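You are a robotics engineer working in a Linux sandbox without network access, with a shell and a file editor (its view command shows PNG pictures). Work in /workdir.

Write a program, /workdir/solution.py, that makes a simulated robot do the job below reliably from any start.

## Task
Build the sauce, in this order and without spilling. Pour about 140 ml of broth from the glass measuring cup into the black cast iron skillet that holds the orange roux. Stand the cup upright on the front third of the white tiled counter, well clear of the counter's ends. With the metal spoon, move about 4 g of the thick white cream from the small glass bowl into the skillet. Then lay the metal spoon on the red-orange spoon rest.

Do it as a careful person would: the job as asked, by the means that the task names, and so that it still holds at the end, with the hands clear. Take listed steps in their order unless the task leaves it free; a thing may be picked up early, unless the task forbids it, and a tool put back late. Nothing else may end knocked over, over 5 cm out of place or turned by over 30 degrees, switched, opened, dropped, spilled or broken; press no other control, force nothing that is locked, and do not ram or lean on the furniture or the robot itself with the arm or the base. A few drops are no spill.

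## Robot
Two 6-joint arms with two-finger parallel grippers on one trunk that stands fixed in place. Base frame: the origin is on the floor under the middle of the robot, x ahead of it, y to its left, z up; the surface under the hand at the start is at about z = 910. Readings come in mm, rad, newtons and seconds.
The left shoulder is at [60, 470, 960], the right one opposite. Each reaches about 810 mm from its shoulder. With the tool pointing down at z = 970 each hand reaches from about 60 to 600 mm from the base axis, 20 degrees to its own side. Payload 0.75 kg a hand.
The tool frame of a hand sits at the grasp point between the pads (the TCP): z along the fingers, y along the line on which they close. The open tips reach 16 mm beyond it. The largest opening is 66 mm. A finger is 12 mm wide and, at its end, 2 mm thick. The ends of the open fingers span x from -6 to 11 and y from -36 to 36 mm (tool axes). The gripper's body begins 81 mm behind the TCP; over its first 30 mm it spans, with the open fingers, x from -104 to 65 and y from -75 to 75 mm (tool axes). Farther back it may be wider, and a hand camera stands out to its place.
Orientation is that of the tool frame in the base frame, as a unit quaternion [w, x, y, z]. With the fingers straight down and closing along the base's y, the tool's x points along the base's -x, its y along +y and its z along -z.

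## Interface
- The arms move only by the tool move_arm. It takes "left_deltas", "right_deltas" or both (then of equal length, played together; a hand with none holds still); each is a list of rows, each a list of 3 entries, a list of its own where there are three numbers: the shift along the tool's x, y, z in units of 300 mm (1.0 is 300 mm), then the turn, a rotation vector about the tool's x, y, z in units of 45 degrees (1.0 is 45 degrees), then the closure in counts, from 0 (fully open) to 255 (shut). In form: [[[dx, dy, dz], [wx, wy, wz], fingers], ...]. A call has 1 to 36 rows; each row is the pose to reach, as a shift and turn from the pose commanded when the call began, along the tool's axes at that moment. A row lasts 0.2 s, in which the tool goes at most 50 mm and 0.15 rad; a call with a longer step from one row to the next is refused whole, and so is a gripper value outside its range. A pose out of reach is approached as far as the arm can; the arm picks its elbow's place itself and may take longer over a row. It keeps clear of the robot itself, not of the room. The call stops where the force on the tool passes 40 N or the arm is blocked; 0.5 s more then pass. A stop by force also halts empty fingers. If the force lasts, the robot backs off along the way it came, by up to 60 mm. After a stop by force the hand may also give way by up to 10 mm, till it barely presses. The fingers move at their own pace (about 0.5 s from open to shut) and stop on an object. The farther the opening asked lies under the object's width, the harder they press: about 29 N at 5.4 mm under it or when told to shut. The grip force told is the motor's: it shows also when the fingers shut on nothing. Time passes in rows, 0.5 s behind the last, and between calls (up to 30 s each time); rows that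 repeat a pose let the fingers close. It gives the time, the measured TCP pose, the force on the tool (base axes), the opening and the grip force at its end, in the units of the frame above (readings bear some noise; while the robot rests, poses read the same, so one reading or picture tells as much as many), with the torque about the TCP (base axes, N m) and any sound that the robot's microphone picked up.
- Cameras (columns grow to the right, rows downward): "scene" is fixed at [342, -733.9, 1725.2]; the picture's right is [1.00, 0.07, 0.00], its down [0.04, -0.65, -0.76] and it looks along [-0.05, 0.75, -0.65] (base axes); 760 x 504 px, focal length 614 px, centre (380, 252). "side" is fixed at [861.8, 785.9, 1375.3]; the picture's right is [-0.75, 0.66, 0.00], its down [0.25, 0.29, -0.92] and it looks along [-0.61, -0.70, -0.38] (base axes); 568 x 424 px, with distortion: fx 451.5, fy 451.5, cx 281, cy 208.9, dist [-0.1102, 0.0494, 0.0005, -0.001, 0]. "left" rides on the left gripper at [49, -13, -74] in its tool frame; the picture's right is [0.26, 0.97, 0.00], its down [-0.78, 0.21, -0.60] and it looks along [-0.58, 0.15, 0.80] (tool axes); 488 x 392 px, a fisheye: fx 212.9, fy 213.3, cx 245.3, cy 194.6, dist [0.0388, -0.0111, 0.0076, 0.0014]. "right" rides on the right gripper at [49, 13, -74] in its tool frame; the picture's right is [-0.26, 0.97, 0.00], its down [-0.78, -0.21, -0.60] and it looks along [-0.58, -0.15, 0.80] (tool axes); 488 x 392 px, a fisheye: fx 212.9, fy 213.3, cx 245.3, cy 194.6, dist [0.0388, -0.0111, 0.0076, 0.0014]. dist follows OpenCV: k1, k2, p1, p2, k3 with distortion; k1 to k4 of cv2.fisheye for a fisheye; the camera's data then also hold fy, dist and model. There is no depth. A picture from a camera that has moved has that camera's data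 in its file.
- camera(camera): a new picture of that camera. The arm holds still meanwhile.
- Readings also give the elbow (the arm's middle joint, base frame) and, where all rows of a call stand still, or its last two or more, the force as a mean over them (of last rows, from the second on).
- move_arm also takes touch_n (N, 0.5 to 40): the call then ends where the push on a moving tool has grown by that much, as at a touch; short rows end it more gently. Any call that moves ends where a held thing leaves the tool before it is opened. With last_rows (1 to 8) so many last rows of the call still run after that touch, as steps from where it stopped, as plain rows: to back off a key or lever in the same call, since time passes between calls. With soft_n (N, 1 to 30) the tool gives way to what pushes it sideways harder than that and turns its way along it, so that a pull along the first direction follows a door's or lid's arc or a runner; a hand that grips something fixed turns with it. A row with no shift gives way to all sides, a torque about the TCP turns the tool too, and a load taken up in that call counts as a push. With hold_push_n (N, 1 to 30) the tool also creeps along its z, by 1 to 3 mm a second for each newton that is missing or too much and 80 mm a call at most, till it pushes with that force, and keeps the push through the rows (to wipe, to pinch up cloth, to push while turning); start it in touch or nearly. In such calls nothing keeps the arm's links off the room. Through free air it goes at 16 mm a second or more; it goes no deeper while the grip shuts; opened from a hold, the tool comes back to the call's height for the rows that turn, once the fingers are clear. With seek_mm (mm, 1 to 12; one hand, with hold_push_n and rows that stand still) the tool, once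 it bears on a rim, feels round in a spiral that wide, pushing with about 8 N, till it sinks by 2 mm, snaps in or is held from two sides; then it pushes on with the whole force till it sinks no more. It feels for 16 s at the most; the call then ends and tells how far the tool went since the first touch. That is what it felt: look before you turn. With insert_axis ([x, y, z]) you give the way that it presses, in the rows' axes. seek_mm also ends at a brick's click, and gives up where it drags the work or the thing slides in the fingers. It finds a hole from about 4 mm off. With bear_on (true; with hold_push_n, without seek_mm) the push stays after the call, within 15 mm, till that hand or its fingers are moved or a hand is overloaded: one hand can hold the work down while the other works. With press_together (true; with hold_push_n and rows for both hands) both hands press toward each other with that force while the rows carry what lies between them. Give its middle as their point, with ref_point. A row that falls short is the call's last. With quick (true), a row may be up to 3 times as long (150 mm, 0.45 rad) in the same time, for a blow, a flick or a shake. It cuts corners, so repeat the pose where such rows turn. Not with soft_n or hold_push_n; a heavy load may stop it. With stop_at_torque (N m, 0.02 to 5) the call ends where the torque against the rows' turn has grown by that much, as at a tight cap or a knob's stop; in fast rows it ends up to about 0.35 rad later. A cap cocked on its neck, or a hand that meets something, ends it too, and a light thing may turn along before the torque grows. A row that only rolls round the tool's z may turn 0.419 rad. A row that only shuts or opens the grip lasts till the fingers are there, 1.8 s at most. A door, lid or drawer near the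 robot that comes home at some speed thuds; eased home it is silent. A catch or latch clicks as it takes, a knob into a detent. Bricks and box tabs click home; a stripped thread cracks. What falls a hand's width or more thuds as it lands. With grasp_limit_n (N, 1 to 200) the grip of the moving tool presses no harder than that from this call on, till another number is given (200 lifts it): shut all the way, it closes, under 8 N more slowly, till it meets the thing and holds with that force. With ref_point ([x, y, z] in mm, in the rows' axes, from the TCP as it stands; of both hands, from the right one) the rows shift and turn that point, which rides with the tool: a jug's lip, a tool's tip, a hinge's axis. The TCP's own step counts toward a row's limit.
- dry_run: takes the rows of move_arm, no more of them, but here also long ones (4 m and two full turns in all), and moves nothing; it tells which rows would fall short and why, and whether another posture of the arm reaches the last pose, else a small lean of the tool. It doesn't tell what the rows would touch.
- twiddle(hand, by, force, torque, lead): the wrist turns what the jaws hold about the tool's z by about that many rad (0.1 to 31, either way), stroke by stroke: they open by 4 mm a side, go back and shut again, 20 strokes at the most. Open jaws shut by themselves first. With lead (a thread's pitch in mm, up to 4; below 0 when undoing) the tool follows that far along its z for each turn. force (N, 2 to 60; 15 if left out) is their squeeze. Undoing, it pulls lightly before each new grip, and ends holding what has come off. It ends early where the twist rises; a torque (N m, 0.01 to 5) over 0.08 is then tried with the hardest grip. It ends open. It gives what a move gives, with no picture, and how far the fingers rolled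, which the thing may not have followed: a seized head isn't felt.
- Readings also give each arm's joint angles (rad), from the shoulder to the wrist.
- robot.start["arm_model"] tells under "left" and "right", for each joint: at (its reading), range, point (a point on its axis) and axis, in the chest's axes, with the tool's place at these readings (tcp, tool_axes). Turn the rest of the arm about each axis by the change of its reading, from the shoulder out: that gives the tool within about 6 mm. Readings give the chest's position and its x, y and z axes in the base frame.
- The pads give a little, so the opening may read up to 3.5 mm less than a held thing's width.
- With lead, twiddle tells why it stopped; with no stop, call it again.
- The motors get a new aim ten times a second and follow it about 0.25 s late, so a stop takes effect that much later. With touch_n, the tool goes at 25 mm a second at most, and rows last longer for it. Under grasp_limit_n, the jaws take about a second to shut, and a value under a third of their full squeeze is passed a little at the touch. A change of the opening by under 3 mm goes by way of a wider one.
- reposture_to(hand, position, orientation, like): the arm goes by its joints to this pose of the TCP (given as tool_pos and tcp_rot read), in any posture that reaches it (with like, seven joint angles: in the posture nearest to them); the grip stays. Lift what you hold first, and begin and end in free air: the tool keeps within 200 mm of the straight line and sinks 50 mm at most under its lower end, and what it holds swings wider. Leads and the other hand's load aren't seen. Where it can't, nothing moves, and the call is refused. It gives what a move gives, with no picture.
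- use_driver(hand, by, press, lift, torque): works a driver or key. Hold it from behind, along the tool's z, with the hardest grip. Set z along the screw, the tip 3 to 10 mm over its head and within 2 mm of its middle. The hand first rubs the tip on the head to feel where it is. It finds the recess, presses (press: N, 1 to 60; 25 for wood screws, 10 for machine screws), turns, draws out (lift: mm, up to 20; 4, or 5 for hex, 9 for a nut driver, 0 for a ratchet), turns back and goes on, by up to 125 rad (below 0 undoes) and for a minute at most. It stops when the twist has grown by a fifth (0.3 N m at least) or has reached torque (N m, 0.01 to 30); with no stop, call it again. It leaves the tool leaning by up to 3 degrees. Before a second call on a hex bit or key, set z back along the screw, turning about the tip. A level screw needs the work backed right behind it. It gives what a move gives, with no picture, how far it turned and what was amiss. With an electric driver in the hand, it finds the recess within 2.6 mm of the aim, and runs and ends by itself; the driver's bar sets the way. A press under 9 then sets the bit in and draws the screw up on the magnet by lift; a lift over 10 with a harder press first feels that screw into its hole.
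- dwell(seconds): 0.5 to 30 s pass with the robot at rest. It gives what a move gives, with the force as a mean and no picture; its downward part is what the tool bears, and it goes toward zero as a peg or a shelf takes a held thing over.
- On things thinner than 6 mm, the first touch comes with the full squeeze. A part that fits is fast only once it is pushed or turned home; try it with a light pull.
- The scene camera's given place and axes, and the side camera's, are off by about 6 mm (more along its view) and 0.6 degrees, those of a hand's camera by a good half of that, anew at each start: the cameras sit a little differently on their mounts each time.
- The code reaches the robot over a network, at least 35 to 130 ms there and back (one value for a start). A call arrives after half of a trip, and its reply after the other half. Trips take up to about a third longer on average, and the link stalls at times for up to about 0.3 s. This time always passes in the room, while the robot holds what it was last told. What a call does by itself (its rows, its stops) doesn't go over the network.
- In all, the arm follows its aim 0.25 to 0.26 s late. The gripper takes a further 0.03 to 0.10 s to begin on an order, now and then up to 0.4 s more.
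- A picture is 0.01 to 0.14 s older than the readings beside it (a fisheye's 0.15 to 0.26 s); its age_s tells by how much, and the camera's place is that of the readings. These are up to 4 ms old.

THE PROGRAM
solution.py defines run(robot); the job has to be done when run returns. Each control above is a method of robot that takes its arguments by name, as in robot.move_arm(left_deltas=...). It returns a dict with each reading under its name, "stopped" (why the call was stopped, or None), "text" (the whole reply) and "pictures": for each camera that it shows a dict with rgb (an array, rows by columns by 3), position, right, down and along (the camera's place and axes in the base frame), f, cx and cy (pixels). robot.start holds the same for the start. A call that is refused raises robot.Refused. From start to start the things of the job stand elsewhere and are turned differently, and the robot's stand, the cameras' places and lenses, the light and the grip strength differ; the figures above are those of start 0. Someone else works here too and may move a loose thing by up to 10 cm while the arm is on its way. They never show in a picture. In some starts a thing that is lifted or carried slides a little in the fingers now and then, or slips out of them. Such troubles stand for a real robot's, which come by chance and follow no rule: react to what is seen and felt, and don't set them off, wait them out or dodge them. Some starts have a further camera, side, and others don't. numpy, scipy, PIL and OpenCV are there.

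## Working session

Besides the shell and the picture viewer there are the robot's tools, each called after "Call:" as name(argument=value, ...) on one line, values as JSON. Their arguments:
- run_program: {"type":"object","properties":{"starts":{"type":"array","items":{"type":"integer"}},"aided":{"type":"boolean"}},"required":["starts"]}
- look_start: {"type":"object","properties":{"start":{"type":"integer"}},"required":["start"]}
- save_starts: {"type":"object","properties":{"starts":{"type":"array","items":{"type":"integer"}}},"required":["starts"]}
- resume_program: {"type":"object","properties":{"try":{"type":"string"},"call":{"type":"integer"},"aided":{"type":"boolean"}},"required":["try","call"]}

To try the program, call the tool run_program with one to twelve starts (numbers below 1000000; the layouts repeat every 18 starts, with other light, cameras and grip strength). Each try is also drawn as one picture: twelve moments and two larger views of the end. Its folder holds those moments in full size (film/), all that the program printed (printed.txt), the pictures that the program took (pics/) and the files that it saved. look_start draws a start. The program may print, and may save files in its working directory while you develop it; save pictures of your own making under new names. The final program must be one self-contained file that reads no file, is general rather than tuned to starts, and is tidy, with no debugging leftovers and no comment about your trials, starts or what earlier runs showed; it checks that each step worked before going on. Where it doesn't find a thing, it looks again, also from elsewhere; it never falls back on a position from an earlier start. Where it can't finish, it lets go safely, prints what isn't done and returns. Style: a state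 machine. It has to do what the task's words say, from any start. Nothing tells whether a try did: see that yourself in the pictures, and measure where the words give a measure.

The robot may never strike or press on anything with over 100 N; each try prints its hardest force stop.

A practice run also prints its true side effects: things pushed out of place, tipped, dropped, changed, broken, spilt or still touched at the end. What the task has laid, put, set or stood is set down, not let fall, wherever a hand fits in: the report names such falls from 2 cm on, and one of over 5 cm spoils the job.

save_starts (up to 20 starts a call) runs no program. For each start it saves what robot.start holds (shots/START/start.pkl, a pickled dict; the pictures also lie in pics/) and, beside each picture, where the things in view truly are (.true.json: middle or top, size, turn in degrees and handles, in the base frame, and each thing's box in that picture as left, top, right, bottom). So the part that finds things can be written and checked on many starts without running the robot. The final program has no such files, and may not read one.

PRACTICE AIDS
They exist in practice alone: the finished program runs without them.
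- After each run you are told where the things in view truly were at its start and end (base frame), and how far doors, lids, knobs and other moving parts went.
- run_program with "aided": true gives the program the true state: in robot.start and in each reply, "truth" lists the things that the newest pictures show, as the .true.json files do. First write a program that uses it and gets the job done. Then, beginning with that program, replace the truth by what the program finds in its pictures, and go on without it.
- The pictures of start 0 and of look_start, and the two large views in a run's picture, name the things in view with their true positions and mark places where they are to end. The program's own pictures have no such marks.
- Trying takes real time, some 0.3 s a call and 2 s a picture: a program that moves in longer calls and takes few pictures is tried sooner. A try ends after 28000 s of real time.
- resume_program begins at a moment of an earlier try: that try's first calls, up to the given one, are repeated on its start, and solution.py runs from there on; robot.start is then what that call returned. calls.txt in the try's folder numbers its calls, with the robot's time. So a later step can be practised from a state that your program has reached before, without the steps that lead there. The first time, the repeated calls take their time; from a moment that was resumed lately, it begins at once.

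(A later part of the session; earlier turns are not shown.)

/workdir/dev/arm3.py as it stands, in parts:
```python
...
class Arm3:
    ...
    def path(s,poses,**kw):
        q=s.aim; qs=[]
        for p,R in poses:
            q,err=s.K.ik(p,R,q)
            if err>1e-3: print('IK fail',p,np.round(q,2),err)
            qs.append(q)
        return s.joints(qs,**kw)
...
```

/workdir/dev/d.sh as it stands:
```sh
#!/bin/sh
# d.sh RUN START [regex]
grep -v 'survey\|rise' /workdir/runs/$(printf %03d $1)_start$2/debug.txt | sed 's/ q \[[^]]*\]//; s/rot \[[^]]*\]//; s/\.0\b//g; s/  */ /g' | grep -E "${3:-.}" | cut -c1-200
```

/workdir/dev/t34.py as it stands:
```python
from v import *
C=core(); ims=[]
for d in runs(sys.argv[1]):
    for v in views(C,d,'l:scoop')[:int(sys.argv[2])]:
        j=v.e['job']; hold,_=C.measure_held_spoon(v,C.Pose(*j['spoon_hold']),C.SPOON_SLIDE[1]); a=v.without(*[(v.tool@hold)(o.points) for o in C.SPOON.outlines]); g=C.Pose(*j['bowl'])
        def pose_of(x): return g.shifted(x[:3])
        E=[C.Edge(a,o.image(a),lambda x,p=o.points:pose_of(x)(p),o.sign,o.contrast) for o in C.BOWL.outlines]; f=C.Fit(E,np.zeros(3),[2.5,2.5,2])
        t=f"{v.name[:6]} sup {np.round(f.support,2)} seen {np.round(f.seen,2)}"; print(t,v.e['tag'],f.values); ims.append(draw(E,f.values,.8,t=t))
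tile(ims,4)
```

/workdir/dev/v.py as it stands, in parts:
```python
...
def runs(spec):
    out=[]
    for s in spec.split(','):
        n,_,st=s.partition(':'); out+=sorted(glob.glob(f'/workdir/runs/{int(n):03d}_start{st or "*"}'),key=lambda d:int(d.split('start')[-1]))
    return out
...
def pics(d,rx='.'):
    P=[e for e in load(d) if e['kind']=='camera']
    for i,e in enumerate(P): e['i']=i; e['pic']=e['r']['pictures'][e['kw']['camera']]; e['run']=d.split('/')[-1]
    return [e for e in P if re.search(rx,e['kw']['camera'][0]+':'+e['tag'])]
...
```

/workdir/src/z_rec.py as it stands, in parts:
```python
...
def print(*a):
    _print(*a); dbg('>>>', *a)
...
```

```bash
cd /workdir; cat runs/036_start26/printed.txt; dev/d.sh 36 26 'scoop|take_spoon|>>>|bowl|spoon ' | cut -c1-190 | head -90
```

```text
135 ml of broth are poured, and the cup stands upright.
scoop: the bowl of cream is not seen
scoop: the bowl of cream is not seen
scoop: the bowl does not stay where it was seen
scoop: the bowl does not stay where it was seen
scoop: the bowl does not stay where it was seen
Not done: the cream is not in the skillet; the spoon is not on its rest.
wall 2035 began 20:43:50
>>> 135 ml of broth are poured, and the cup stands upright.
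 #65 t=106.8 w4 l take_spoon.move_left aim [ 258.3 124.1 1117.8] err [ 0.4 0.8 -3.4] F [5.7, -8.4, 1.1] w 65.9 ([255, 311, 919], 84, 0, 910)
 #66 t=112.6 w7 l take_spoon.move_left aim [ 251.7 306.7 1070. ] err [ 0.7 -0.9 1.3] F [-7.8, 9.3, -8.3] w 65.9 ([255, 311, 919], 84, 0, 910)
 #67 t=113.8 w4 l take_spoon.move_left aim [ 251.7 306.7 1056.9] err [-1.5 -0.5 -1.8] F [1.9, -1.9, 6.7] w 65.9 ([255, 311, 919], 84, 0, 910)
 [pic 25 call 68 left take_spoon] ([255, 311, 919], 84, 0, 910)
 #69 t=115.6 w3 l take_spoon.move_left aim [253.5 308.5 972.3] err [3.1 0.8 2.1] F [0.7, -3, 6.2] w 32.1 ([320, 354, 919], 79, 13, 905)
 [pic 26 call 70 left take_spoon] ([327, 358, 919], 80, 14, 905)
 #71 t=118.3 w3 l take_spoon aim [ 253.5 308.5 1057.3] err [-2.3 -0.3 -1.6] F [-1.1, 0.4, -7.4] w 32.1 ([327, 358, 919], 80, 14, 905)
 #72 t=119.7 w2 l take_spoon.move_left aim [ 306.9 344.5 1057.5] err [-1.1 -1.3 -0.6] F [-9.5, 6.4, -5.9] w 65.9 ([327, 358, 919], 80, 14, 905)
 [pic 27 call 73 left take_spoon] ([327, 358, 919], 80, 14, 905)
 #74 t=122 w2 l take_spoon aim [ 306.9 344.5 1057.5] err [ 0.3 -0.3 -0.1] F [1.2, -3.2, -3.7] w 65.9 ([327, 358, 919], 80, 14, 905)
 #75 t=123.2 w2 l take_spoon.move_left aim [ 325.6 355.1 1057.1] err [ 0.2 0.4 -0.1] F [-11.2, 5.8, -6.1] w 65.9 ([327, 358, 919], 80, 14, 905)
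 [pic 28 call 76 left take_spoon] ([327, 358, 919], 80, 14, 905)
 #77 t=125.9 w3 l take_spoon.move_left aim [326. 355.2 970.6] err [ 0.2 -0.6 1.2] F [1.8, -0.9, 7.1] w 32.1 ([327, 358, 919], 80, 14, 905)
 [pic 29 call 78 left take_spoon] ([327, 358, 919], 80, 14, 905)
 #79 t=128.2 w10 l take_spoon.move_left aim [326. 354.9 942.5] err [-1. 0.9 2.2] F [-0.2, -1, 9.5] w 31.5 ([327, 358, 919], 80, 14, 905)
 #80 t=129.1 w2 l take_spoon aim [326. 354.9 942.5] err [-0.8 0.6 0.3] F [-3.8, 2.2, 5.4] w 31.6 ([327, 358, 919], 80, 14, 905)
 [pic 30 call 81 left take_spoon] ([327, 358, 919], 80, 14, 905)
 #82 t=132 w10 l take_spoon aim [326.4 354.5 926. ] err [ 0.8 -0.8 1.3] F [0.6, -0.3, 7.2] w 31.6 ([327, 358, 919], 80, 14, 905)
 #83 t=133 w9 l take_spoon aim [326.4 354.5 926. ] err [ 0.8 -0.6 0.9] F [-3, 2.2, 4] w 31.8 ([327, 358, 919], 80, 14, 905)
 #84 t=134 w10 l take_spoon aim [326.4 354.5 926. ] err [ 0.8 -0.6 0.9] F [-2.9, 3, 4.7] w 31.8 ([327, 358, 919], 80, 14, 905)
 #85 t=135 w7 l take_spoon aim [326.4 354.5 926. ] err [ 0.6 -0.5 0.9] F [-2.4, 2.4, 3.5] w 31.5 ([327, 358, 919], 80, 14, 905)
 #86 t=136.6 w11 l take_spoon aim [326.4 354.5 926. ] err [ 0.3 -0.2 0.5] F [-1, -0.8, 5.3] w 4.3 ([329, 357, 920], 77, 12, 907)
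 #87 t=138 w8 l take_spoon aim [326.3 354.5 944. ] err [-0.3 0.6 -3.2] F [-0.1, 0.9, -10.1] w 4.3 ([329, 358, 934], 78, 11, 921)
 [pic 31 call 88 left take_spoon.watch_spoon] ([329, 358, 934], 78, 11, 921)
spoon 0.87 4.3 [95.44 -5.85 15.14] -0.9
 #89 t=140.1 w7 l take_spoon aim [ 326.3 354.5 1044. ] err [-0. -1.1 -3.5] F [-0.9, 0.7, -9.6] w 4.3 ([329, 356, 1034], 78, 12, 1020)
 #90 t=141.3 w7 l scoop.watch_bowl.move_left aim [ 326.3 354.5 1070. ] err [-0.8 -0.2 -1.3] F [-1.6, 1.2, -10] w 4.3 ([328, 357, 1062], 78, 12, 1049)
 #91 t=144.1 w7 l scoop.watch_bowl.move_left aim [ 300.2 313.9 1070. ] err [2.2 1.7 3.3] F [9.8, -7.9, 6.9] w 4.3 ([306, 315, 1066], -2, 13, 1036)
 #92 t=145.3 w3 l scoop.watch_bowl.move_left aim [ 300.2 313.9 1052.2] err [-0.6 0.1 -0.4] F [4, -1.6, 6] w 4.3 ([303, 313, 1044], -3, 13, 1014)
 [pic 32 call 93 left scoop.watch_bowl.watch_spoon] ([303, 313, 1044], -3, 13, 1014)
spoon 0.93 4.3 [95.31 -5.85 15.28] -0.98
>>> scoop: the bowl of cream is not seen
 #115 t=184 w13 l take_spoon.move_left aim [ 360. 330. 1150.] err [-0.8 0.3 0.2] F [-13.4, 5.6, -12.7] w 65.9 ([327, 356, 919], 77, 14, 905)
 #116 t=189.2 w10 l take_spoon.move_left aim [ 323.3 351. 1070. ] err [ 2.3 -1.3 2.6] F [11.6, -7.9, 6.5] w 65.9 ([327, 356, 919], 77, 14, 905)
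 #117 t=190.4 w2 l take_spoon.move_left aim [ 323.3 351. 1056. ] err [-1.1 -0.5 0. ] F [4.1, -3.3, 6.9] w 65.9 ([327, 356, 919], 77, 14, 905)
 [pic 39 call 118 left take_spoon] ([327, 356, 919], 77, 14, 905)
 #119 t=193 w5 l take_spoon.move_left aim [325.6 352.9 971. ] err [ 0.3 -0.9 1.9] F [2.8, -2.5, 6] w 32.1 ([327, 356, 919], 77, 14, 905)
 [pic 40 call 120 left take_spoon] ([327, 356, 919], 77, 14, 905)
 #121 t=195.2 w5 l take_spoon.move_left aim [326.4 352.7 943.7] err [-0. -0.3 0.6] F [1.1, -3.1, 7.1] w 32.1 ([327, 356, 919], 77, 14, 905)
 [pic 41 call 122 left take_spoon] ([327, 356, 919], 77, 14, 905)
 #123 t=197.8 w6 l take_spoon aim [326.2 352. 927.4] err [1. 0.2 0.8] F [1.2, -2.9, 6.5] w 32.1 ([327, 356, 919], 77, 14, 905)
 #124 t=198.8 w2 l take_spoon aim [326.2 352. 927.4] err [ 0.7 0.6 -0.7] F [5.4, -3.5, 6.6] w 31.9 ([327, 356, 919], 77, 14, 905)
 #125 t=200.6 w5 l take_spoon aim [326.2 352. 927.4] err [ 0.7 0.6 -0.7] F [0.1, 0.1, 3] w 4.3 ([330, 355, 920], 74, 14, 906)
 #126 t=202 w4 l take_spoon aim [326.2 352. 945.5] err [-0.2 0.1 -0.9] F [-0.3, 1.3, -9.9] w 4.3 ([329, 355, 937], 74, 14, 924)
 [pic 42 call 127 left take_spoon.watch_spoon] ([329, 355, 937], 74, 14, 924)
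spoon 0.53 4.3 [96.12 -6.43 4.43] 5.17
 #128 t=204.1 w6 l take_spoon aim [ 326.2 352. 1045.5] err [-3.7 0.1 -3.3] F [0.8, 1, -9.1] w 4.3 ([326, 355, 1035], 75, 14, 1021)
 #129 t=205.3 w3 l scoop.watch_bowl.move_left aim [ 326.2 352. 1070. ] err [-0.8 -2.2 0. ] F [-2.5, 0.5, -8.9] w 4.3 ([329, 352, 1063], 75, 15, 1049)
 #130 t=208.1 w6 l scoop.watch_bowl.move_left aim [ 320.3 302.4 1070. ] err [3.7 0.9 1.7] F [10.7, -7.3, 6.4] w 4.3 ([328, 302, 1064], -3, 14, 1040)
 #131 t=209.3 w6 l scoop.watch_bowl.move_left aim [ 320.3 302.4 1052.8] err [-0.3 -0.1 0.1] F [3.3, -1.7, 6] w 4.3 ([324, 301, 1046], -3, 14, 1021)
 [pic 43 call 132 left scoop.watch_bowl.watch_spoon] ([324, 301, 1046], -3, 14, 1021)
spoon 0.83 4.3 [95.19 -6.98 15.28] -2.29
 #133 t=211.6 w5 l scoop.watch_bowl aim [ 349.3 300.9 1044.5] err [0.9 0.8 1.5] F [-11.9, 6.1, -9.3] w 4.3 ([352, 301, 1038], -2, 27, 986)
 #134 t=213 w4 l scoop.watch_bowl aim [ 353.7 300.7 1008.1] err [0.8 0.4 2. ] F [-0.2, -1.3, 6.1] w 4.3 ([356, 301, 1002], -2, 32, 943)
 [pic 44 call 135 left scoop.watch_bowl.watch_spoon] ([356, 301, 1002], -2, 32, 943)
spoon 0.77 4.3 [95.13 -6.99 15.72] -2.55
bowl 0.42 [-0.49 -0.55 3.59]
 #136 t=216.5 w13 l scoop.dip aim [356.2 299.9 984.9] err [0.1 0.7 0.2] F [-2.1, 1.1, -7.5] w 4.3 ([357, 301, 977], -2, 33, 918)
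 #137 t=219.3 w11 l scoop.dip aim [349.9 300.3 997.4] err [-0.7 -0.4 -0.3] F [8.3, -7.5, -0.7] w 4.2 ([355, 299, 991], -2, 12, 962)
 [pic 45 call 138 left scoop.watch_spoon] ([355, 299, 991], -2, 12, 962)
spoon 0.68 4.2 [95.1 -7.53 15.34] -2.24
 #139 t=222.6 w7 l scoop.watch_bowl aim [ 353.1 300. 1011.4] err [-0.1 0.2 0.4] F [-12.3, 8, -6.1] w 4.3 ([354, 300, 1003], -2, 32, 945)
 [pic 46 call 140 left scoop.watch_bowl.watch_spoon] ([354, 300, 1003], -2, 32, 945)
spoon 0.78 4.3 [94.97 -7.38 15.51] -2.34
bowl 0.27 [ 0.12 0.63 -1.6 ]
 #141 t=224.7 w6 l scoop.watch_bowl.move_left aim [ 323.5 301.7 1056.5] err [-0.3 0.5 0.4] F [11.4, -9.8, 5.7] w 4.3 ([326, 302, 1049], -2, 14, 1017)
 [pic 47 call 142 left scoop.watch_bowl.watch_spoon] ([326, 302, 1049], -2, 14, 1017)
spoon 0.85 4.3 [94.88 -7.35 15.44] -2.35
>>> scoop: the bowl of cream is not seen
 #164 t=265.1 w11 l take_spoon.move_left aim [ 360. 330. 1150.] err [ 0.6 -0.9 1.4] F [-3.8, 0.9, -1.9] w 65.9 ([329, 353, 919], 73, 0, 910)
 #165 t=270.3 w14 l take_spoon.move_left aim [ 326.5 348.1 1070. ] err [-0.1 0.1 -1.5] F [8.9, -6.4, 6] w 65.9 ([329, 353, 919], 73, 0, 910)
 #166 t=271.5 w2 l take_spoon.move_left aim [ 326.5 348.1 1057.1] err [-0.4 -0.1 -1.8] F [0.9, -1.3, 3.2] w 65.9 ([329, 353, 919], 73, 0, 910)
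 [pic 54 call 167 left take_spoon] ([329, 353, 919], 73, 0, 910)
 #168 t=273.3 w5 l take_spoon.move_left aim [327.6 349.9 972.6] err [ 0.7 -0.9 5.2] F [1.2, -1.9, 7.4] w 32.1 ([329, 353, 919], 73, 0, 910)
 #169 t=274.3 w4 l take_spoon aim [327.6 349.9 972.6] err [0.9 0.3 0.6] F [1.4, -2.2, 7] w 32.1 ([329, 353, 919], 73, 0, 910)
 [pic 55 call 170 left take_spoon] ([329, 353, 919], 73, 0, 910)
 #171 t=276.4 w5 l take_spoon.move_left aim [327.3 349.9 943.8] err [0.6 0.5 0.8] F [1.8, -3.6, 5.9] w 32.1 ([329, 353, 919], 73, 0, 910)
 [pic 56 call 172 left take_spoon] ([329, 353, 919], 73, 0, 910)
 #173 t=279 w7 l take_spoon aim [327.7 350. 927.4] err [-0.3 -1.3 0.1] F [2.3, -1.4, 6.3] w 32.1 ([329, 353, 919], 73, 0, 910)
 #174 t=280 w3 l take_spoon aim [327.7 350. 927.4] err [-0.6 -0.8 -0.7] F [8.5, -8.7, -0.9] w 32.1 ([329, 353, 919], 73, 0, 910)
 #175 t=281.6 w7 l take_spoon aim [327.7 350. 927.4] err [-0.6 -0.5 -0.7] F [10.1, -8.4, -0.1] w 5.5 ([329, 353, 919], 73, 1, 910)
 #176 t=283 w4 l take_spoon aim [327.7 350. 945.4] err [-0.6 0.3 -2.9] F [-0.6, 0.1, -9.9] w 5.5 ([329, 354, 935], 73, 2, 925)
 [pic 57 call 177 left take_spoon.watch_spoon] ([329, 354, 935], 73, 2, 925)
spoon 0.83 5.5 [95.51 -0.42 13.92] 0.29
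 #178 t=285 w5 l take_spoon aim [ 327.7 350. 1045.4] err [-1.8 3.4 -2.1] F [0.1, -0.2, -10.1] w 5.5 ([328, 357, 1035], 73, 2, 1026)
 #179 t=286.2 w2 l scoop.watch_bowl.move_left aim [ 327.7 350. 1070. ] err [-0.1 -1.8 3.7] F [-4.5, 5.3, -9] w 5.5 ([330, 351, 1066], 73, 1, 1056)
 #180 t=289 w4 l scoop.watch_bowl.move_left aim [ 322.3 302.8 1070. ] err [ 1.8 -0.6 -2.2] F [9.2, -7.5, 5.7] w 5.5 ([328, 302, 1059], -3, 12, 1030)
 #181 t=290.2 w2 l scoop.watch_bowl.move_left aim [ 322.3 302.8 1051.1] err [-0.4 -0.6 0.4] F [7.4, -6, 3] w 5.5 ([326, 301, 1043], -4, 12, 1015)
 [pic 58 call 182 left scoop.watch_bowl.watch_spoon] ([326, 301, 1043], -3, 12, 1015)
```

View /workdir/runs/036_start26/film.png

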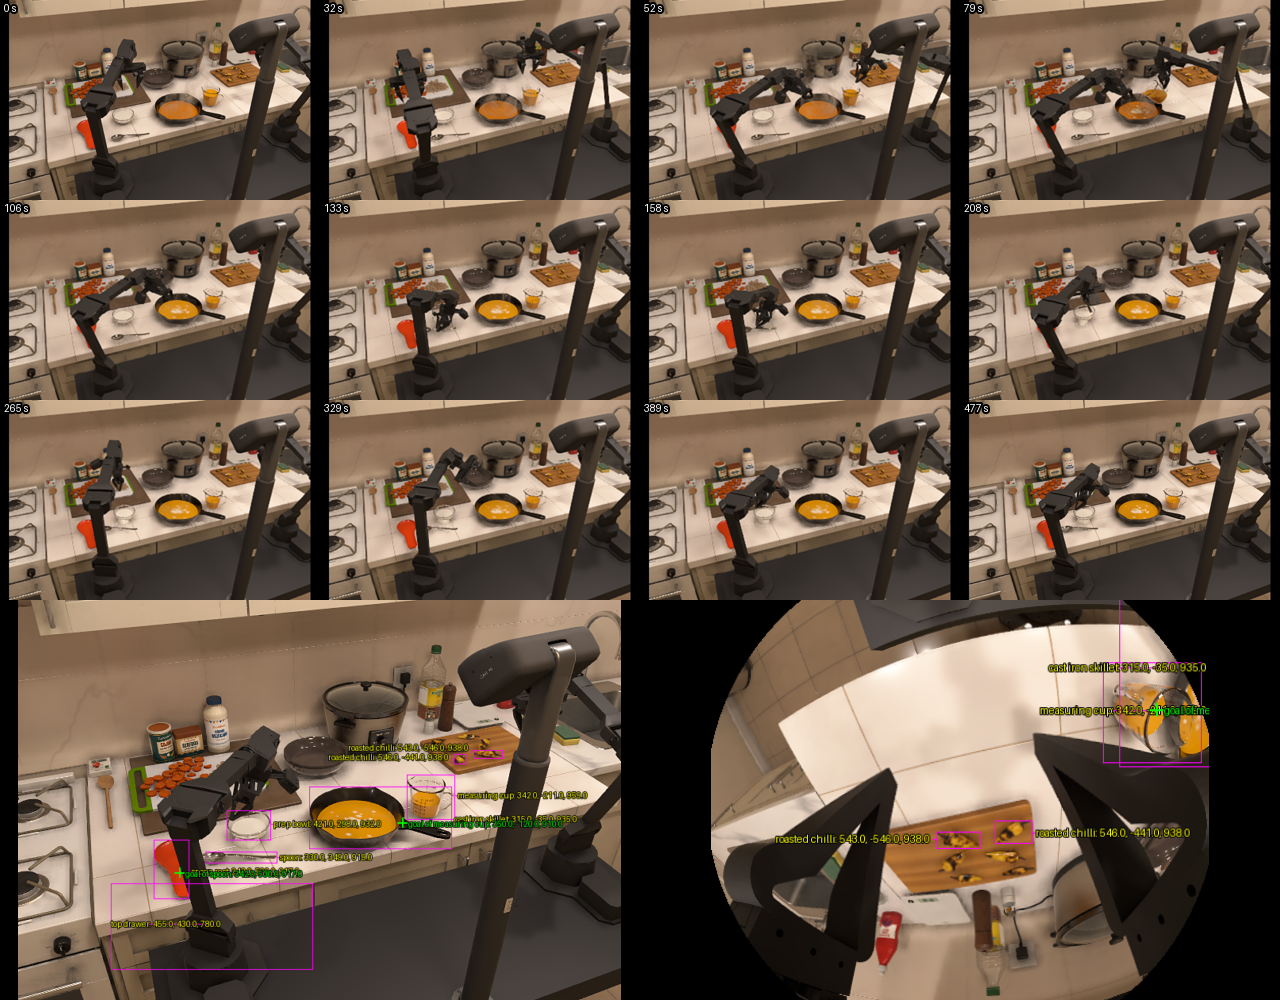

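```bash
cd /workdir/dev; python t34.py 36:26,36:30,36:10 8; cd ..; python - <<'E'
import sys; sys.path.insert(0,'dev')
from v import *
for s in (26,30,10):
    last=None
    for e in pics(f'/workdir/runs/036_start{s}'):
        t=e['truth'].get('prep bowl'); b=e['job'].get('bowl')
        c=(t and t['centre'], None if b is None else np.round(b[0]).tolist())
        if c!=last: print(s,e['i'],e['tag'],c)
        last=c
E
```

```text
26/32  sup [0.2  0.07] seen [0.23 0.55] scoop.watch_bowl.watch_spoon [ 0.57  0.88 -0.04]
26/43  sup [0.46 0.83] seen [0.34 0.51] scoop.watch_bowl.watch_spoon [ 1.57  1.51 -1.28]
26/44  sup [0.19 0.93] seen [0.48 0.55] scoop.watch_bowl.watch_spoon [-0.49 -0.55  3.6 ]
26/45  sup [0.28 0.82] seen [0.59 0.62] scoop.watch_spoon [ 1.42  0.46 -0.65]
26/46  sup [0.08 0.86] seen [0.44 0.55] scoop.watch_bowl.watch_spoon [ 0.12  0.62 -1.61]
26/47  sup [0.24 0.81] seen [0.37 0.46] scoop.watch_bowl.watch_spoon [ 0.69  1.31 -0.33]
26/58  sup [0.97 0.93] seen [0.25 0.42] scoop.watch_bowl.watch_spoon [ 0.37  0.87 -0.48]
26/59  sup [0.03 0.86] seen [0.48 0.54] scoop.watch_bowl.watch_spoon [ 0.38 -0.23  1.78]
30/38  sup [0.15 0.13] seen [0.41 0.35] scoop.watch_bowl.watch_spoon [ 0.01 -3.01 -0.22]
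30/49  sup [0.97 0.53] seen [0.39 0.35] scoop.watch_bowl.watch_spoon [ 4.89 -1.32 -0.4 ]
30/50  sup [0.58 0.32] seen [0.49 0.56] scoop.watch_bowl.watch_spoon [0.24 0.22 0.18]
30/51  sup [0.88 0.45] seen [0.37 0.51] scoop.watch_spoon [-1.18 -1.07 -1.15]
30/52  sup [0.81 0.43] seen [0.44 0.52] scoop.watch_bowl.watch_spoon [ 0.97 -0.62  0.78]
30/64  sup [0.96 0.58] seen [0.31 0.31] scoop.watch_bowl.watch_spoon [ 1.95  0.67 -0.6 ]
30/65  sup [0.88 0.52] seen [0.45 0.54] scoop.watch_bowl.watch_spoon [-0.75 -0.87 -0.14]
30/66  sup [0.79 0.7 ] seen [0.58 0.56] scoop.watch_spoon [ 0.05 -0.92 -0.39]
10/30  sup [0.   0.98] seen [0.   0.38] scoop.watch_bowl.watch_spoon [ 4.19 -0.27 -3.2 ]
10/41  sup [0.98 0.94] seen [0.27 0.45] scoop.watch_bowl.watch_spoon [ 3.27  0.61 -2.48]
10/42  sup [0.63 0.99] seen [0.44 0.56] scoop.watch_bowl.watch_spoon [-0.28 -0.18 -0.65]
10/43  sup [0.74 0.6 ] seen [0.59 0.62] scoop.watch_spoon [ 0.3   0.53 -0.09]
10/44  sup [0.7  0.73] seen [0.45 0.56] scoop.watch_bowl.watch_spoon [-0.17  0.27  3.7 ]
10/45  sup [0.72 0.51] seen [0.62 0.63] scoop.watch_spoon [ 0.32 -0.06  0.46]
10/46  sup [0.39 0.7 ] seen [0.44 0.55] scoop.watch_bowl.watch_spoon [0.09 0.43 0.27]
10/47  sup [0.81 0.43] seen [0.59 0.61] scoop.watch_spoon [ 0.31 -0.53 -1.03]
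26 0 find_spoon.survey ([399.0, 310.0, 932.0], None)
26 6 find_cup.survey ([399.0, 310.0, 932.0], [398.0, 309.0, 908.0])
26 30 take_spoon ([401.0, 309.0, 938.0], [398.0, 309.0, 908.0])
26 31 take_spoon.watch_spoon ([421.0, 298.0, 932.0], [398.0, 309.0, 908.0])
26 39 take_spoon ([421.0, 298.0, 932.0], [420.0, 297.0, 909.0])
26 44 scoop.watch_bowl.watch_spoon ([421.0, 298.0, 932.0], [421.0, 298.0, 907.0])
26 45 scoop.watch_spoon ([421.0, 298.0, 932.0], [421.0, 298.0, 911.0])
26 54 take_spoon ([421.0, 298.0, 932.0], [421.0, 297.0, 908.0])
26 61 scoop.watch_bowl.watch_spoon ([421.0, 298.0, 932.0], [422.0, 297.0, 907.0])
26 63 scoop.watch_bowl.watch_spoon ([421.0, 298.0, 932.0], [421.0, 297.0, 907.0])
26 70 take_spoon ([421.0, 298.0, 932.0], [421.0, 296.0, 910.0])
26 75 scoop.watch_bowl.watch_spoon ([421.0, 298.0, 932.0], [422.0, 297.0, 908.0])
26 77 scoop.watch_bowl.watch_spoon ([421.0, 298.0, 932.0], [422.0, 298.0, 907.0])
26 79 scoop.watch_bowl.watch_spoon ([421.0, 298.0, 932.0], [422.0, 298.0, 908.0])
26 86 take_spoon ([421.0, 298.0, 932.0], [420.0, 297.0, 908.0])
26 91 scoop.watch_bowl.watch_spoon ([421.0, 298.0, 932.0], [421.0, 297.0, 908.0])
26 93 scoop.watch_bowl.watch_spoon ([421.0, 298.0, 932.0], [421.0, 297.0, 909.0])
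26 95 scoop.watch_bowl.watch_spoon ([421.0, 298.0, 932.0], [421.0, 297.0, 908.0])
30 0 find_spoon.survey ([430.0, 260.0, 932.0], None)
30 6 find_cup.survey ([430.0, 260.0, 932.0], [429.0, 259.0, 906.0])
30 36 take_spoon ([431.0, 255.0, 938.0], [429.0, 259.0, 906.0])
30 37 take_spoon.watch_spoon ([441.0, 240.0, 932.0], [429.0, 259.0, 906.0])
30 45 take_spoon ([441.0, 240.0, 932.0], [438.0, 241.0, 910.0])
30 48 take_spoon.watch_spoon ([443.0, 237.0, 934.0], [438.0, 241.0, 910.0])
30 50 scoop.watch_bowl.watch_spoon ([443.0, 237.0, 934.0], [443.0, 239.0, 910.0])
30 51 scoop.watch_spoon ([443.0, 238.0, 934.0], [443.0, 240.0, 910.0])
30 53 let_go.put_spoon_back.empty_spoon.watch_spoon ([443.0, 238.0, 934.0], [444.0, 239.0, 911.0])
30 60 take_spoon ([443.0, 238.0, 934.0], [441.0, 238.0, 909.0])
30 65 scoop.watch_bowl.watch_spoon ([443.0, 238.0, 934.0], [443.0, 239.0, 909.0])
30 66 scoop.watch_spoon ([443.0, 238.0, 934.0], [443.0, 238.0, 908.0])
30 68 scoop.watch_spoon ([443.0, 238.0, 934.0], [444.0, 239.0, 910.0])
30 70 scoop.watch_spoon ([444.0, 238.0, 934.0], [444.0, 239.0, 909.0])
10 0 find_spoon.survey ([430.0, 160.0, 932.0], None)
10 6 find_cup.survey ([430.0, 160.0, 932.0], [429.0, 160.0, 910.0])
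10 37 take_spoon ([430.0, 160.0, 932.0], [430.0, 159.0, 910.0])
10 42 scoop.watch_bowl.watch_spoon ([430.0, 160.0, 932.0], [433.0, 160.0, 908.0])
10 43 scoop.watch_spoon ([430.0, 160.0, 932.0], [433.0, 160.0, 907.0])
10 45 scoop.watch_spoon ([430.0, 160.0, 932.0], [433.0, 160.0, 911.0])
```

View /workdir/dev/m1.png

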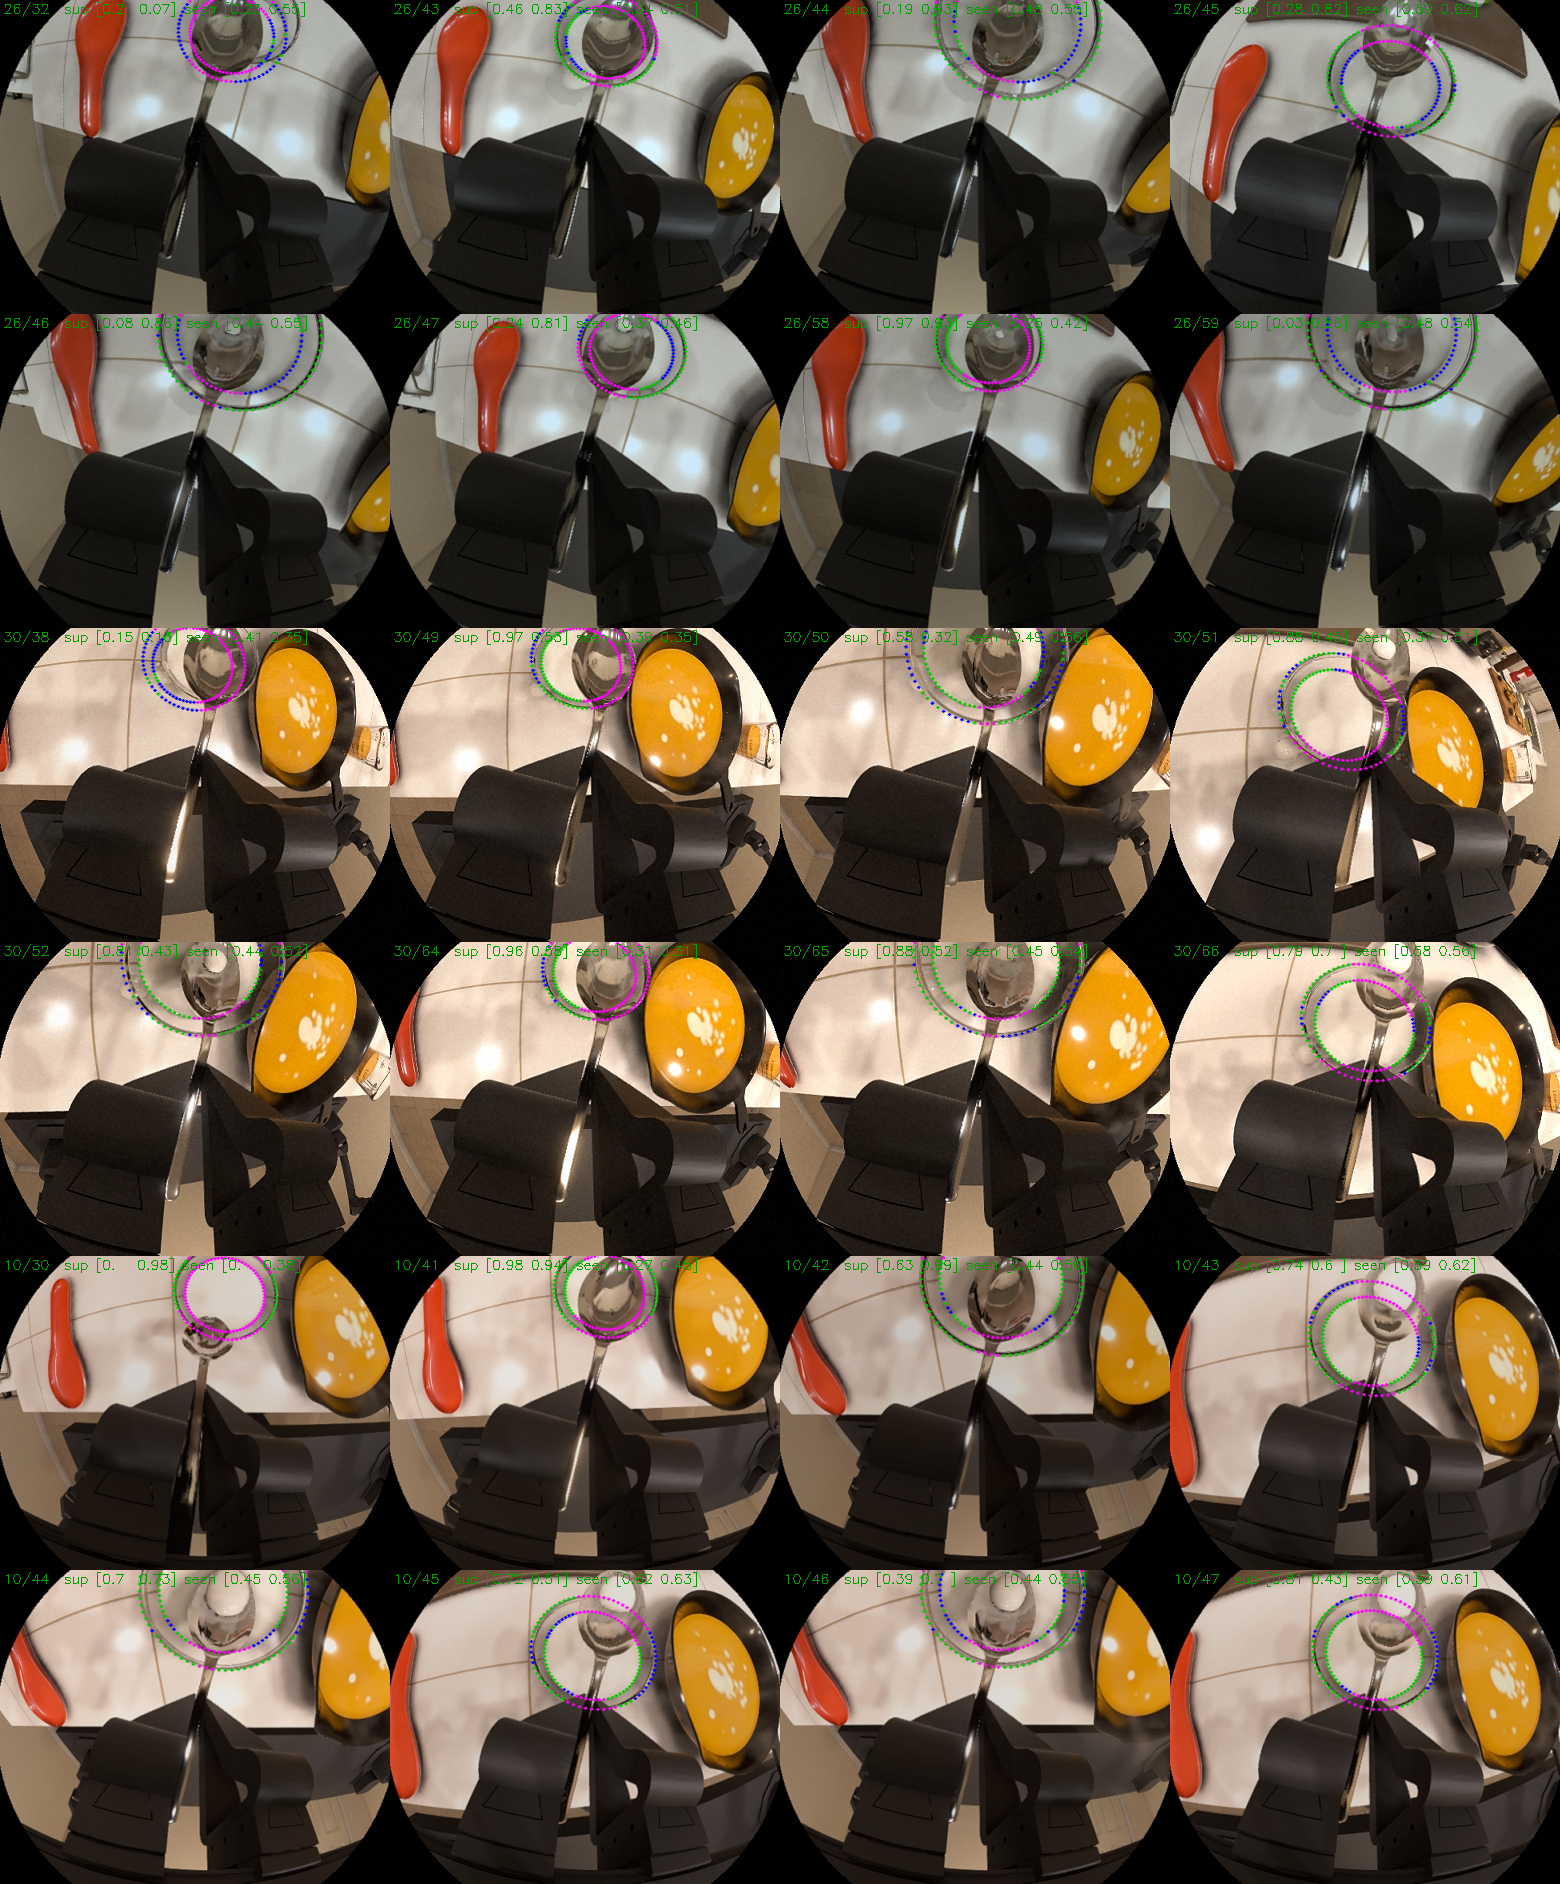

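```bash
cd /workdir; cat > dev/t36.py <<'E'
from v import *
# spoon moves by someone: start pose, pose at the grasp, distances
for d in runs(sys.argv[1]):
    try: P=pics(d,'l:')
    except Exception as x: continue
    S=[e for e in P if e['truth'].get('spoon')]
    if not S: continue
    t0=S[0]['truth']['spoon']; G=[e for e in S if e['tag'].lower().startswith('take_spoon')]
    G1=[]
    for e in G:
        if 'watch' in e['tag']: break
        G1.append(e)
    if not G1: continue
    t=G1[-1]['truth']['spoon']; T=G1[-1]['truth']
    c=np.array(t['centre'][:2]); h=np.array([np.cos(np.radians(t['yaw'])),np.sin(np.radians(t['yaw']))]); n=np.array([-h[1],h[0]])
    def rel(p): return np.round([(p-c)@h,(p-c)@n])
    b=np.array(S[0]['truth']['prep bowl']['centre'][:2]); pt=T['cast iron skillet']; p=np.array(pt['centre'][:2])-66*np.array([np.cos(np.radians(pt['yaw'])),np.sin(np.radians(pt['yaw']))])
    print(d[-11:],t0['centre'][:2],t0['yaw'],'->',t['centre'][:2],t['yaw'],'tilt',t['tilt'],'moved',np.round(np.linalg.norm(c-t0['centre'][:2])),'bowl',rel(b),'pan',rel(p),'rest',rel(np.array(T['spoon rest']['centre'][:2])))
E
cd dev; python t36.py 28,29,30,31,35,36; python v.py 36:26,36:30,36:21 'l:take_spoon$' 5 0.6 >/dev/null
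```

```text
/031_start1 [368.0, 381.0] -3.0 -> [368.0, 381.0] -3.0 tilt 0 moved 0.0 bowl [  21. -170.] pan [  13. -369.] rest [ -1. 117.]
/031_start5 [346.0, 224.0] 4.0 -> [346.0, 224.0] 4.0 tilt 0 moved 0.0 bowl [  26. -116.] pan [  -6. -313.] rest [-28. 148.]
031_start12 [386.0, 420.0] 165.0 -> [394.0, 363.0] 160.0 tilt 17 moved 58.0 bowl [-69.  84.] pan [-120.  277.] rest [  44. -167.]
031_start16 [364.0, 165.0] -7.0 -> [364.0, 165.0] -7.0 tilt 0 moved 0.0 bowl [ 78. -96.] pan [  84. -295.] rest [ 25. 174.]
/035_start6 [395.0, 320.0] -15.0 -> [395.0, 320.0] -15.0 tilt 0 moved 0.0 bowl [  27. -158.] pan [  61. -355.] rest [-64. 102.]
035_start10 [370.0, 313.0] 169.0 -> [370.0, 313.0] 169.0 tilt 0 moved 0.0 bowl [-88. 139.] pan [-108.  337.] rest [  -6. -113.]
035_start13 [425.0, 351.0] 147.0 -> [425.0, 351.0] 147.0 tilt 0 moved 0.0 bowl [-81. 116.] pan [-174.  292.] rest [  86. -104.]
035_start14 [443.0, 355.0] -23.0 -> [443.0, 355.0] -23.0 tilt 0 moved 0.0 bowl [  45. -139.] pan [ 105. -328.] rest [-81. 107.]
035_start15 [375.0, 319.0] 6.0 -> [375.0, 319.0] 6.0 tilt 0 moved 0.0 bowl [  -6. -109.] pan [ -45. -304.] rest [ 19. 154.]
035_start17 [314.0, 255.0] -176.0 -> [314.0, 255.0] -176.0 tilt 0 moved 0.0 bowl [-56. 149.] pan [-24. 346.] rest [  -8. -105.]
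035_start18 [343.0, 369.0] 171.0 -> [343.0, 369.0] 171.0 tilt 0 moved 0.0 bowl [-61. 151.] pan [-74. 350.] rest [   1. -117.]
035_start22 [297.0, 334.0] 4.0 -> [297.0, 334.0] 4.0 tilt 0 moved 0.0 bowl [  74. -129.] pan [  42. -326.] rest [101. 179.]
035_start25 [365.0, 367.0] 167.0 -> [365.0, 367.0] 167.0 tilt 0 moved 0.0 bowl [-50. 150.] pan [-77. 347.] rest [  31. -114.]
035_start27 [319.0, 386.0] -162.0 -> [319.0, 386.0] -162.0 tilt 0 moved 0.0 bowl [-19. 139.] pan [ 60. 322.] rest [-101. -147.]
036_start10 [370.0, 313.0] 169.0 -> [370.0, 313.0] 169.0 tilt 0 moved 0.0 bowl [-88. 139.] pan [-108.  337.] rest [  -6. -113.]
036_start14 [443.0, 355.0] -23.0 -> [443.0, 355.0] -23.0 tilt 0 moved 0.0 bowl [  45. -139.] pan [ 105. -328.] rest [-81. 107.]
036_start19 [368.0, 381.0] -3.0 -> [368.0, 381.0] -3.0 tilt 0 moved 0.0 bowl [  21. -170.] pan [  13. -369.] rest [ -1. 117.]
036_start22 [297.0, 334.0] 4.0 -> [361.0, 372.0] 4.0 tilt 0 moved 74.0 bowl [   8. -163.] pan [ -24. -359.] rest [ 34. 146.]
036_start23 [346.0, 224.0] 4.0 -> [346.0, 224.0] 4.0 tilt 0 moved 0.0 bowl [  26. -116.] pan [  -6. -313.] rest [-28. 148.]
036_start26 [255.0, 311.0] 84.0 -> [327.0, 358.0] 80.0 tilt 14 moved 86.0 bowl [-35. -79.] pan [-335.  -94.] rest [142.  10.]
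036_start30 [386.0, 420.0] 165.0 -> [409.0, 335.0] 153.0 tilt 17 moved 88.0 bowl [-53.  57.] pan [-126.  242.] rest [  90. -179.]
```

```bash
cd /workdir; dev/d.sh 36 14 '^load|^dipped|>>>|^spoon|^pan' | tr '\n' ';' | cut -c1-2500; echo; echo; dev/d.sh 36 30 '^tilted|^standing|>>>|^load|^watch|^held'; echo; dev/d.sh 36 10 '^load|^dipped|>>>|^spoon|take_spoon.watch|scoop.watch_bowl.watch' | head -20
```

```text
pan [404.58 12.32 912.62] [409.7 15.68 912.94];pan shift [1.47 0.22 0. ];pan shift [0.68 0.24 0. ];>>> 141 ml of broth are poured, and the cup stands upright.;spoon 0.83 5.3 [95.09 -0.29 14.84] -0.33;spoon 0.81 3.7 [94.53 1.81 14.2 ] 0.04;spoon 0.85 3.7 [93.98 1.86 15.27] -0.55;dipped 926.12 924.06 936.82;spoon 0.8 3.9 [93.97 1.77 15.48] -0.68;load 5.48;spoon 0.76 3.9 [93.95 1.95 15.91] -0.94;dipped 926.87 927.15 937.39;spoon 0.8 3.9 [93.86 1.83 16.61] -1.35;load 1.9;spoon 0.9 3.9 [93.86 2.05 17. ] -1.56;dipped 925.82 924.57 937.06;spoon 0.73 4.1 [93.83 1.95 17.59] -1.86;load 4.56;spoon 0.77 4.1 [93.84 1.99 17.93] -2.23;pan [-1.67 -1.06 -8.21];load 6.12;spoon 0.93 3.9 [93.49 2. 18.93] -2.81;>>> 6.1 g of cream are in the skillet.;spoon 0.86 3.9 [93.54 1.95 18.64] -2.61;spoon 0.81 3.9 [93.36 1.95 19.2 ] -2.97;>>> The sauce is built.;>>> wall 1243 began 20:42:55;


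standing [ 426.65 -143.45 910.24] 44.14 72.94 0
held 0.75 [-45.6 0.28 38.28] 72.96
watch 0.59 4.4 [-45.73 0.25 38.13] 2.43 -0.25 72.94 72.94
watch 0.51 4.4 [-43.42 0.15 38.18] 27.04 5.36 72.94 72.92
watch 0.64 4.4 [-43.41 0.38 37.99] 45.32 5.33 49.93 54.36
tilted 45.68 45.35 54.36 95.14
watch 0.62 4.4 [-43.4 0.29 37.75] 47.79 5.24 45.62 49.15
tilted 48.25 47.88 49.15 120.15
watch 0.61 4.4 [-43.49 0.34 37.54] 48.98 5.11 43.39 45.12
tilted 49.37 49.1 45.12 139.02
watch 0.79 4.4 [-44.71 0.15 37.4 ] 1.82 7.52 45.12 45.81
standing [ 390.78 -139.53 913.49] 56.36 48.21 124.58
>>> 125 ml of broth are poured, and the cup stands upright.
>>> take_spoon: the spoon is not seen
>>> scoop: the bowl of cream is not seen
load 0.57
>>> scoop: the left arm cannot reach [375. 251. 997.]
>>> while letting go: the spoon has turned in the fingers
load 3.11
load 4.97
load 3.46
load 3.38
>>> 3.4 g of cream are in the skillet.
>>> The sauce is built.
>>> wall 1926 began 20:44:00

>>> 142 ml of broth are poured, and the cup stands upright.
 [pic 29 call 79 left take_spoon.watch_spoon] ([369, 314, 930], 166, 11, 917)
spoon 0.84 4.2 [92.98 -5.45 14.6 ] -1.58
 [pic 30 call 84 left scoop.watch_bowl.watch_spoon] ([338, 186, 1055], -8, 56, 972)
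spoon 0.46 3.6 [85.94 1.29 41.03] -18.67
>>> scoop: the bowl of cream is not seen
 [pic 40 call 117 left take_spoon.watch_spoon] ([368, 313, 932], 136, 3, 921)
spoon 0.88 4.5 [94.3 -2.72 14.6 ] -0.21
 [pic 41 call 122 left scoop.watch_bowl.watch_spoon] ([337, 187, 1047], -17, 12, 1019)
spoon 0.9 4.2 [94.21 -1.03 16.71] -1.55
 [pic 42 call 125 left scoop.watch_bowl.watch_spoon] ([366, 179, 997], -18, 30, 941)
spoon 0.86 3.9 [94.17 -0.75 17.45] -2.08
dipped 926.35 924.26 937.05
spoon 0.74 4.2 [94.26 -0.85 17.56] -2.18
load 5.28
 [pic 44 call 130 left scoop.watch_bowl.watch_spoon] ([366, 180, 997], -17, 31, 940)
spoon 0.81 4.2 [94.32 -1.02 16.79] -1.68
dipped 926.99 926.9 940.74
spoon 0.78 4.2 [94.12 -0.57 18.41] -2.61
load 2.97
```

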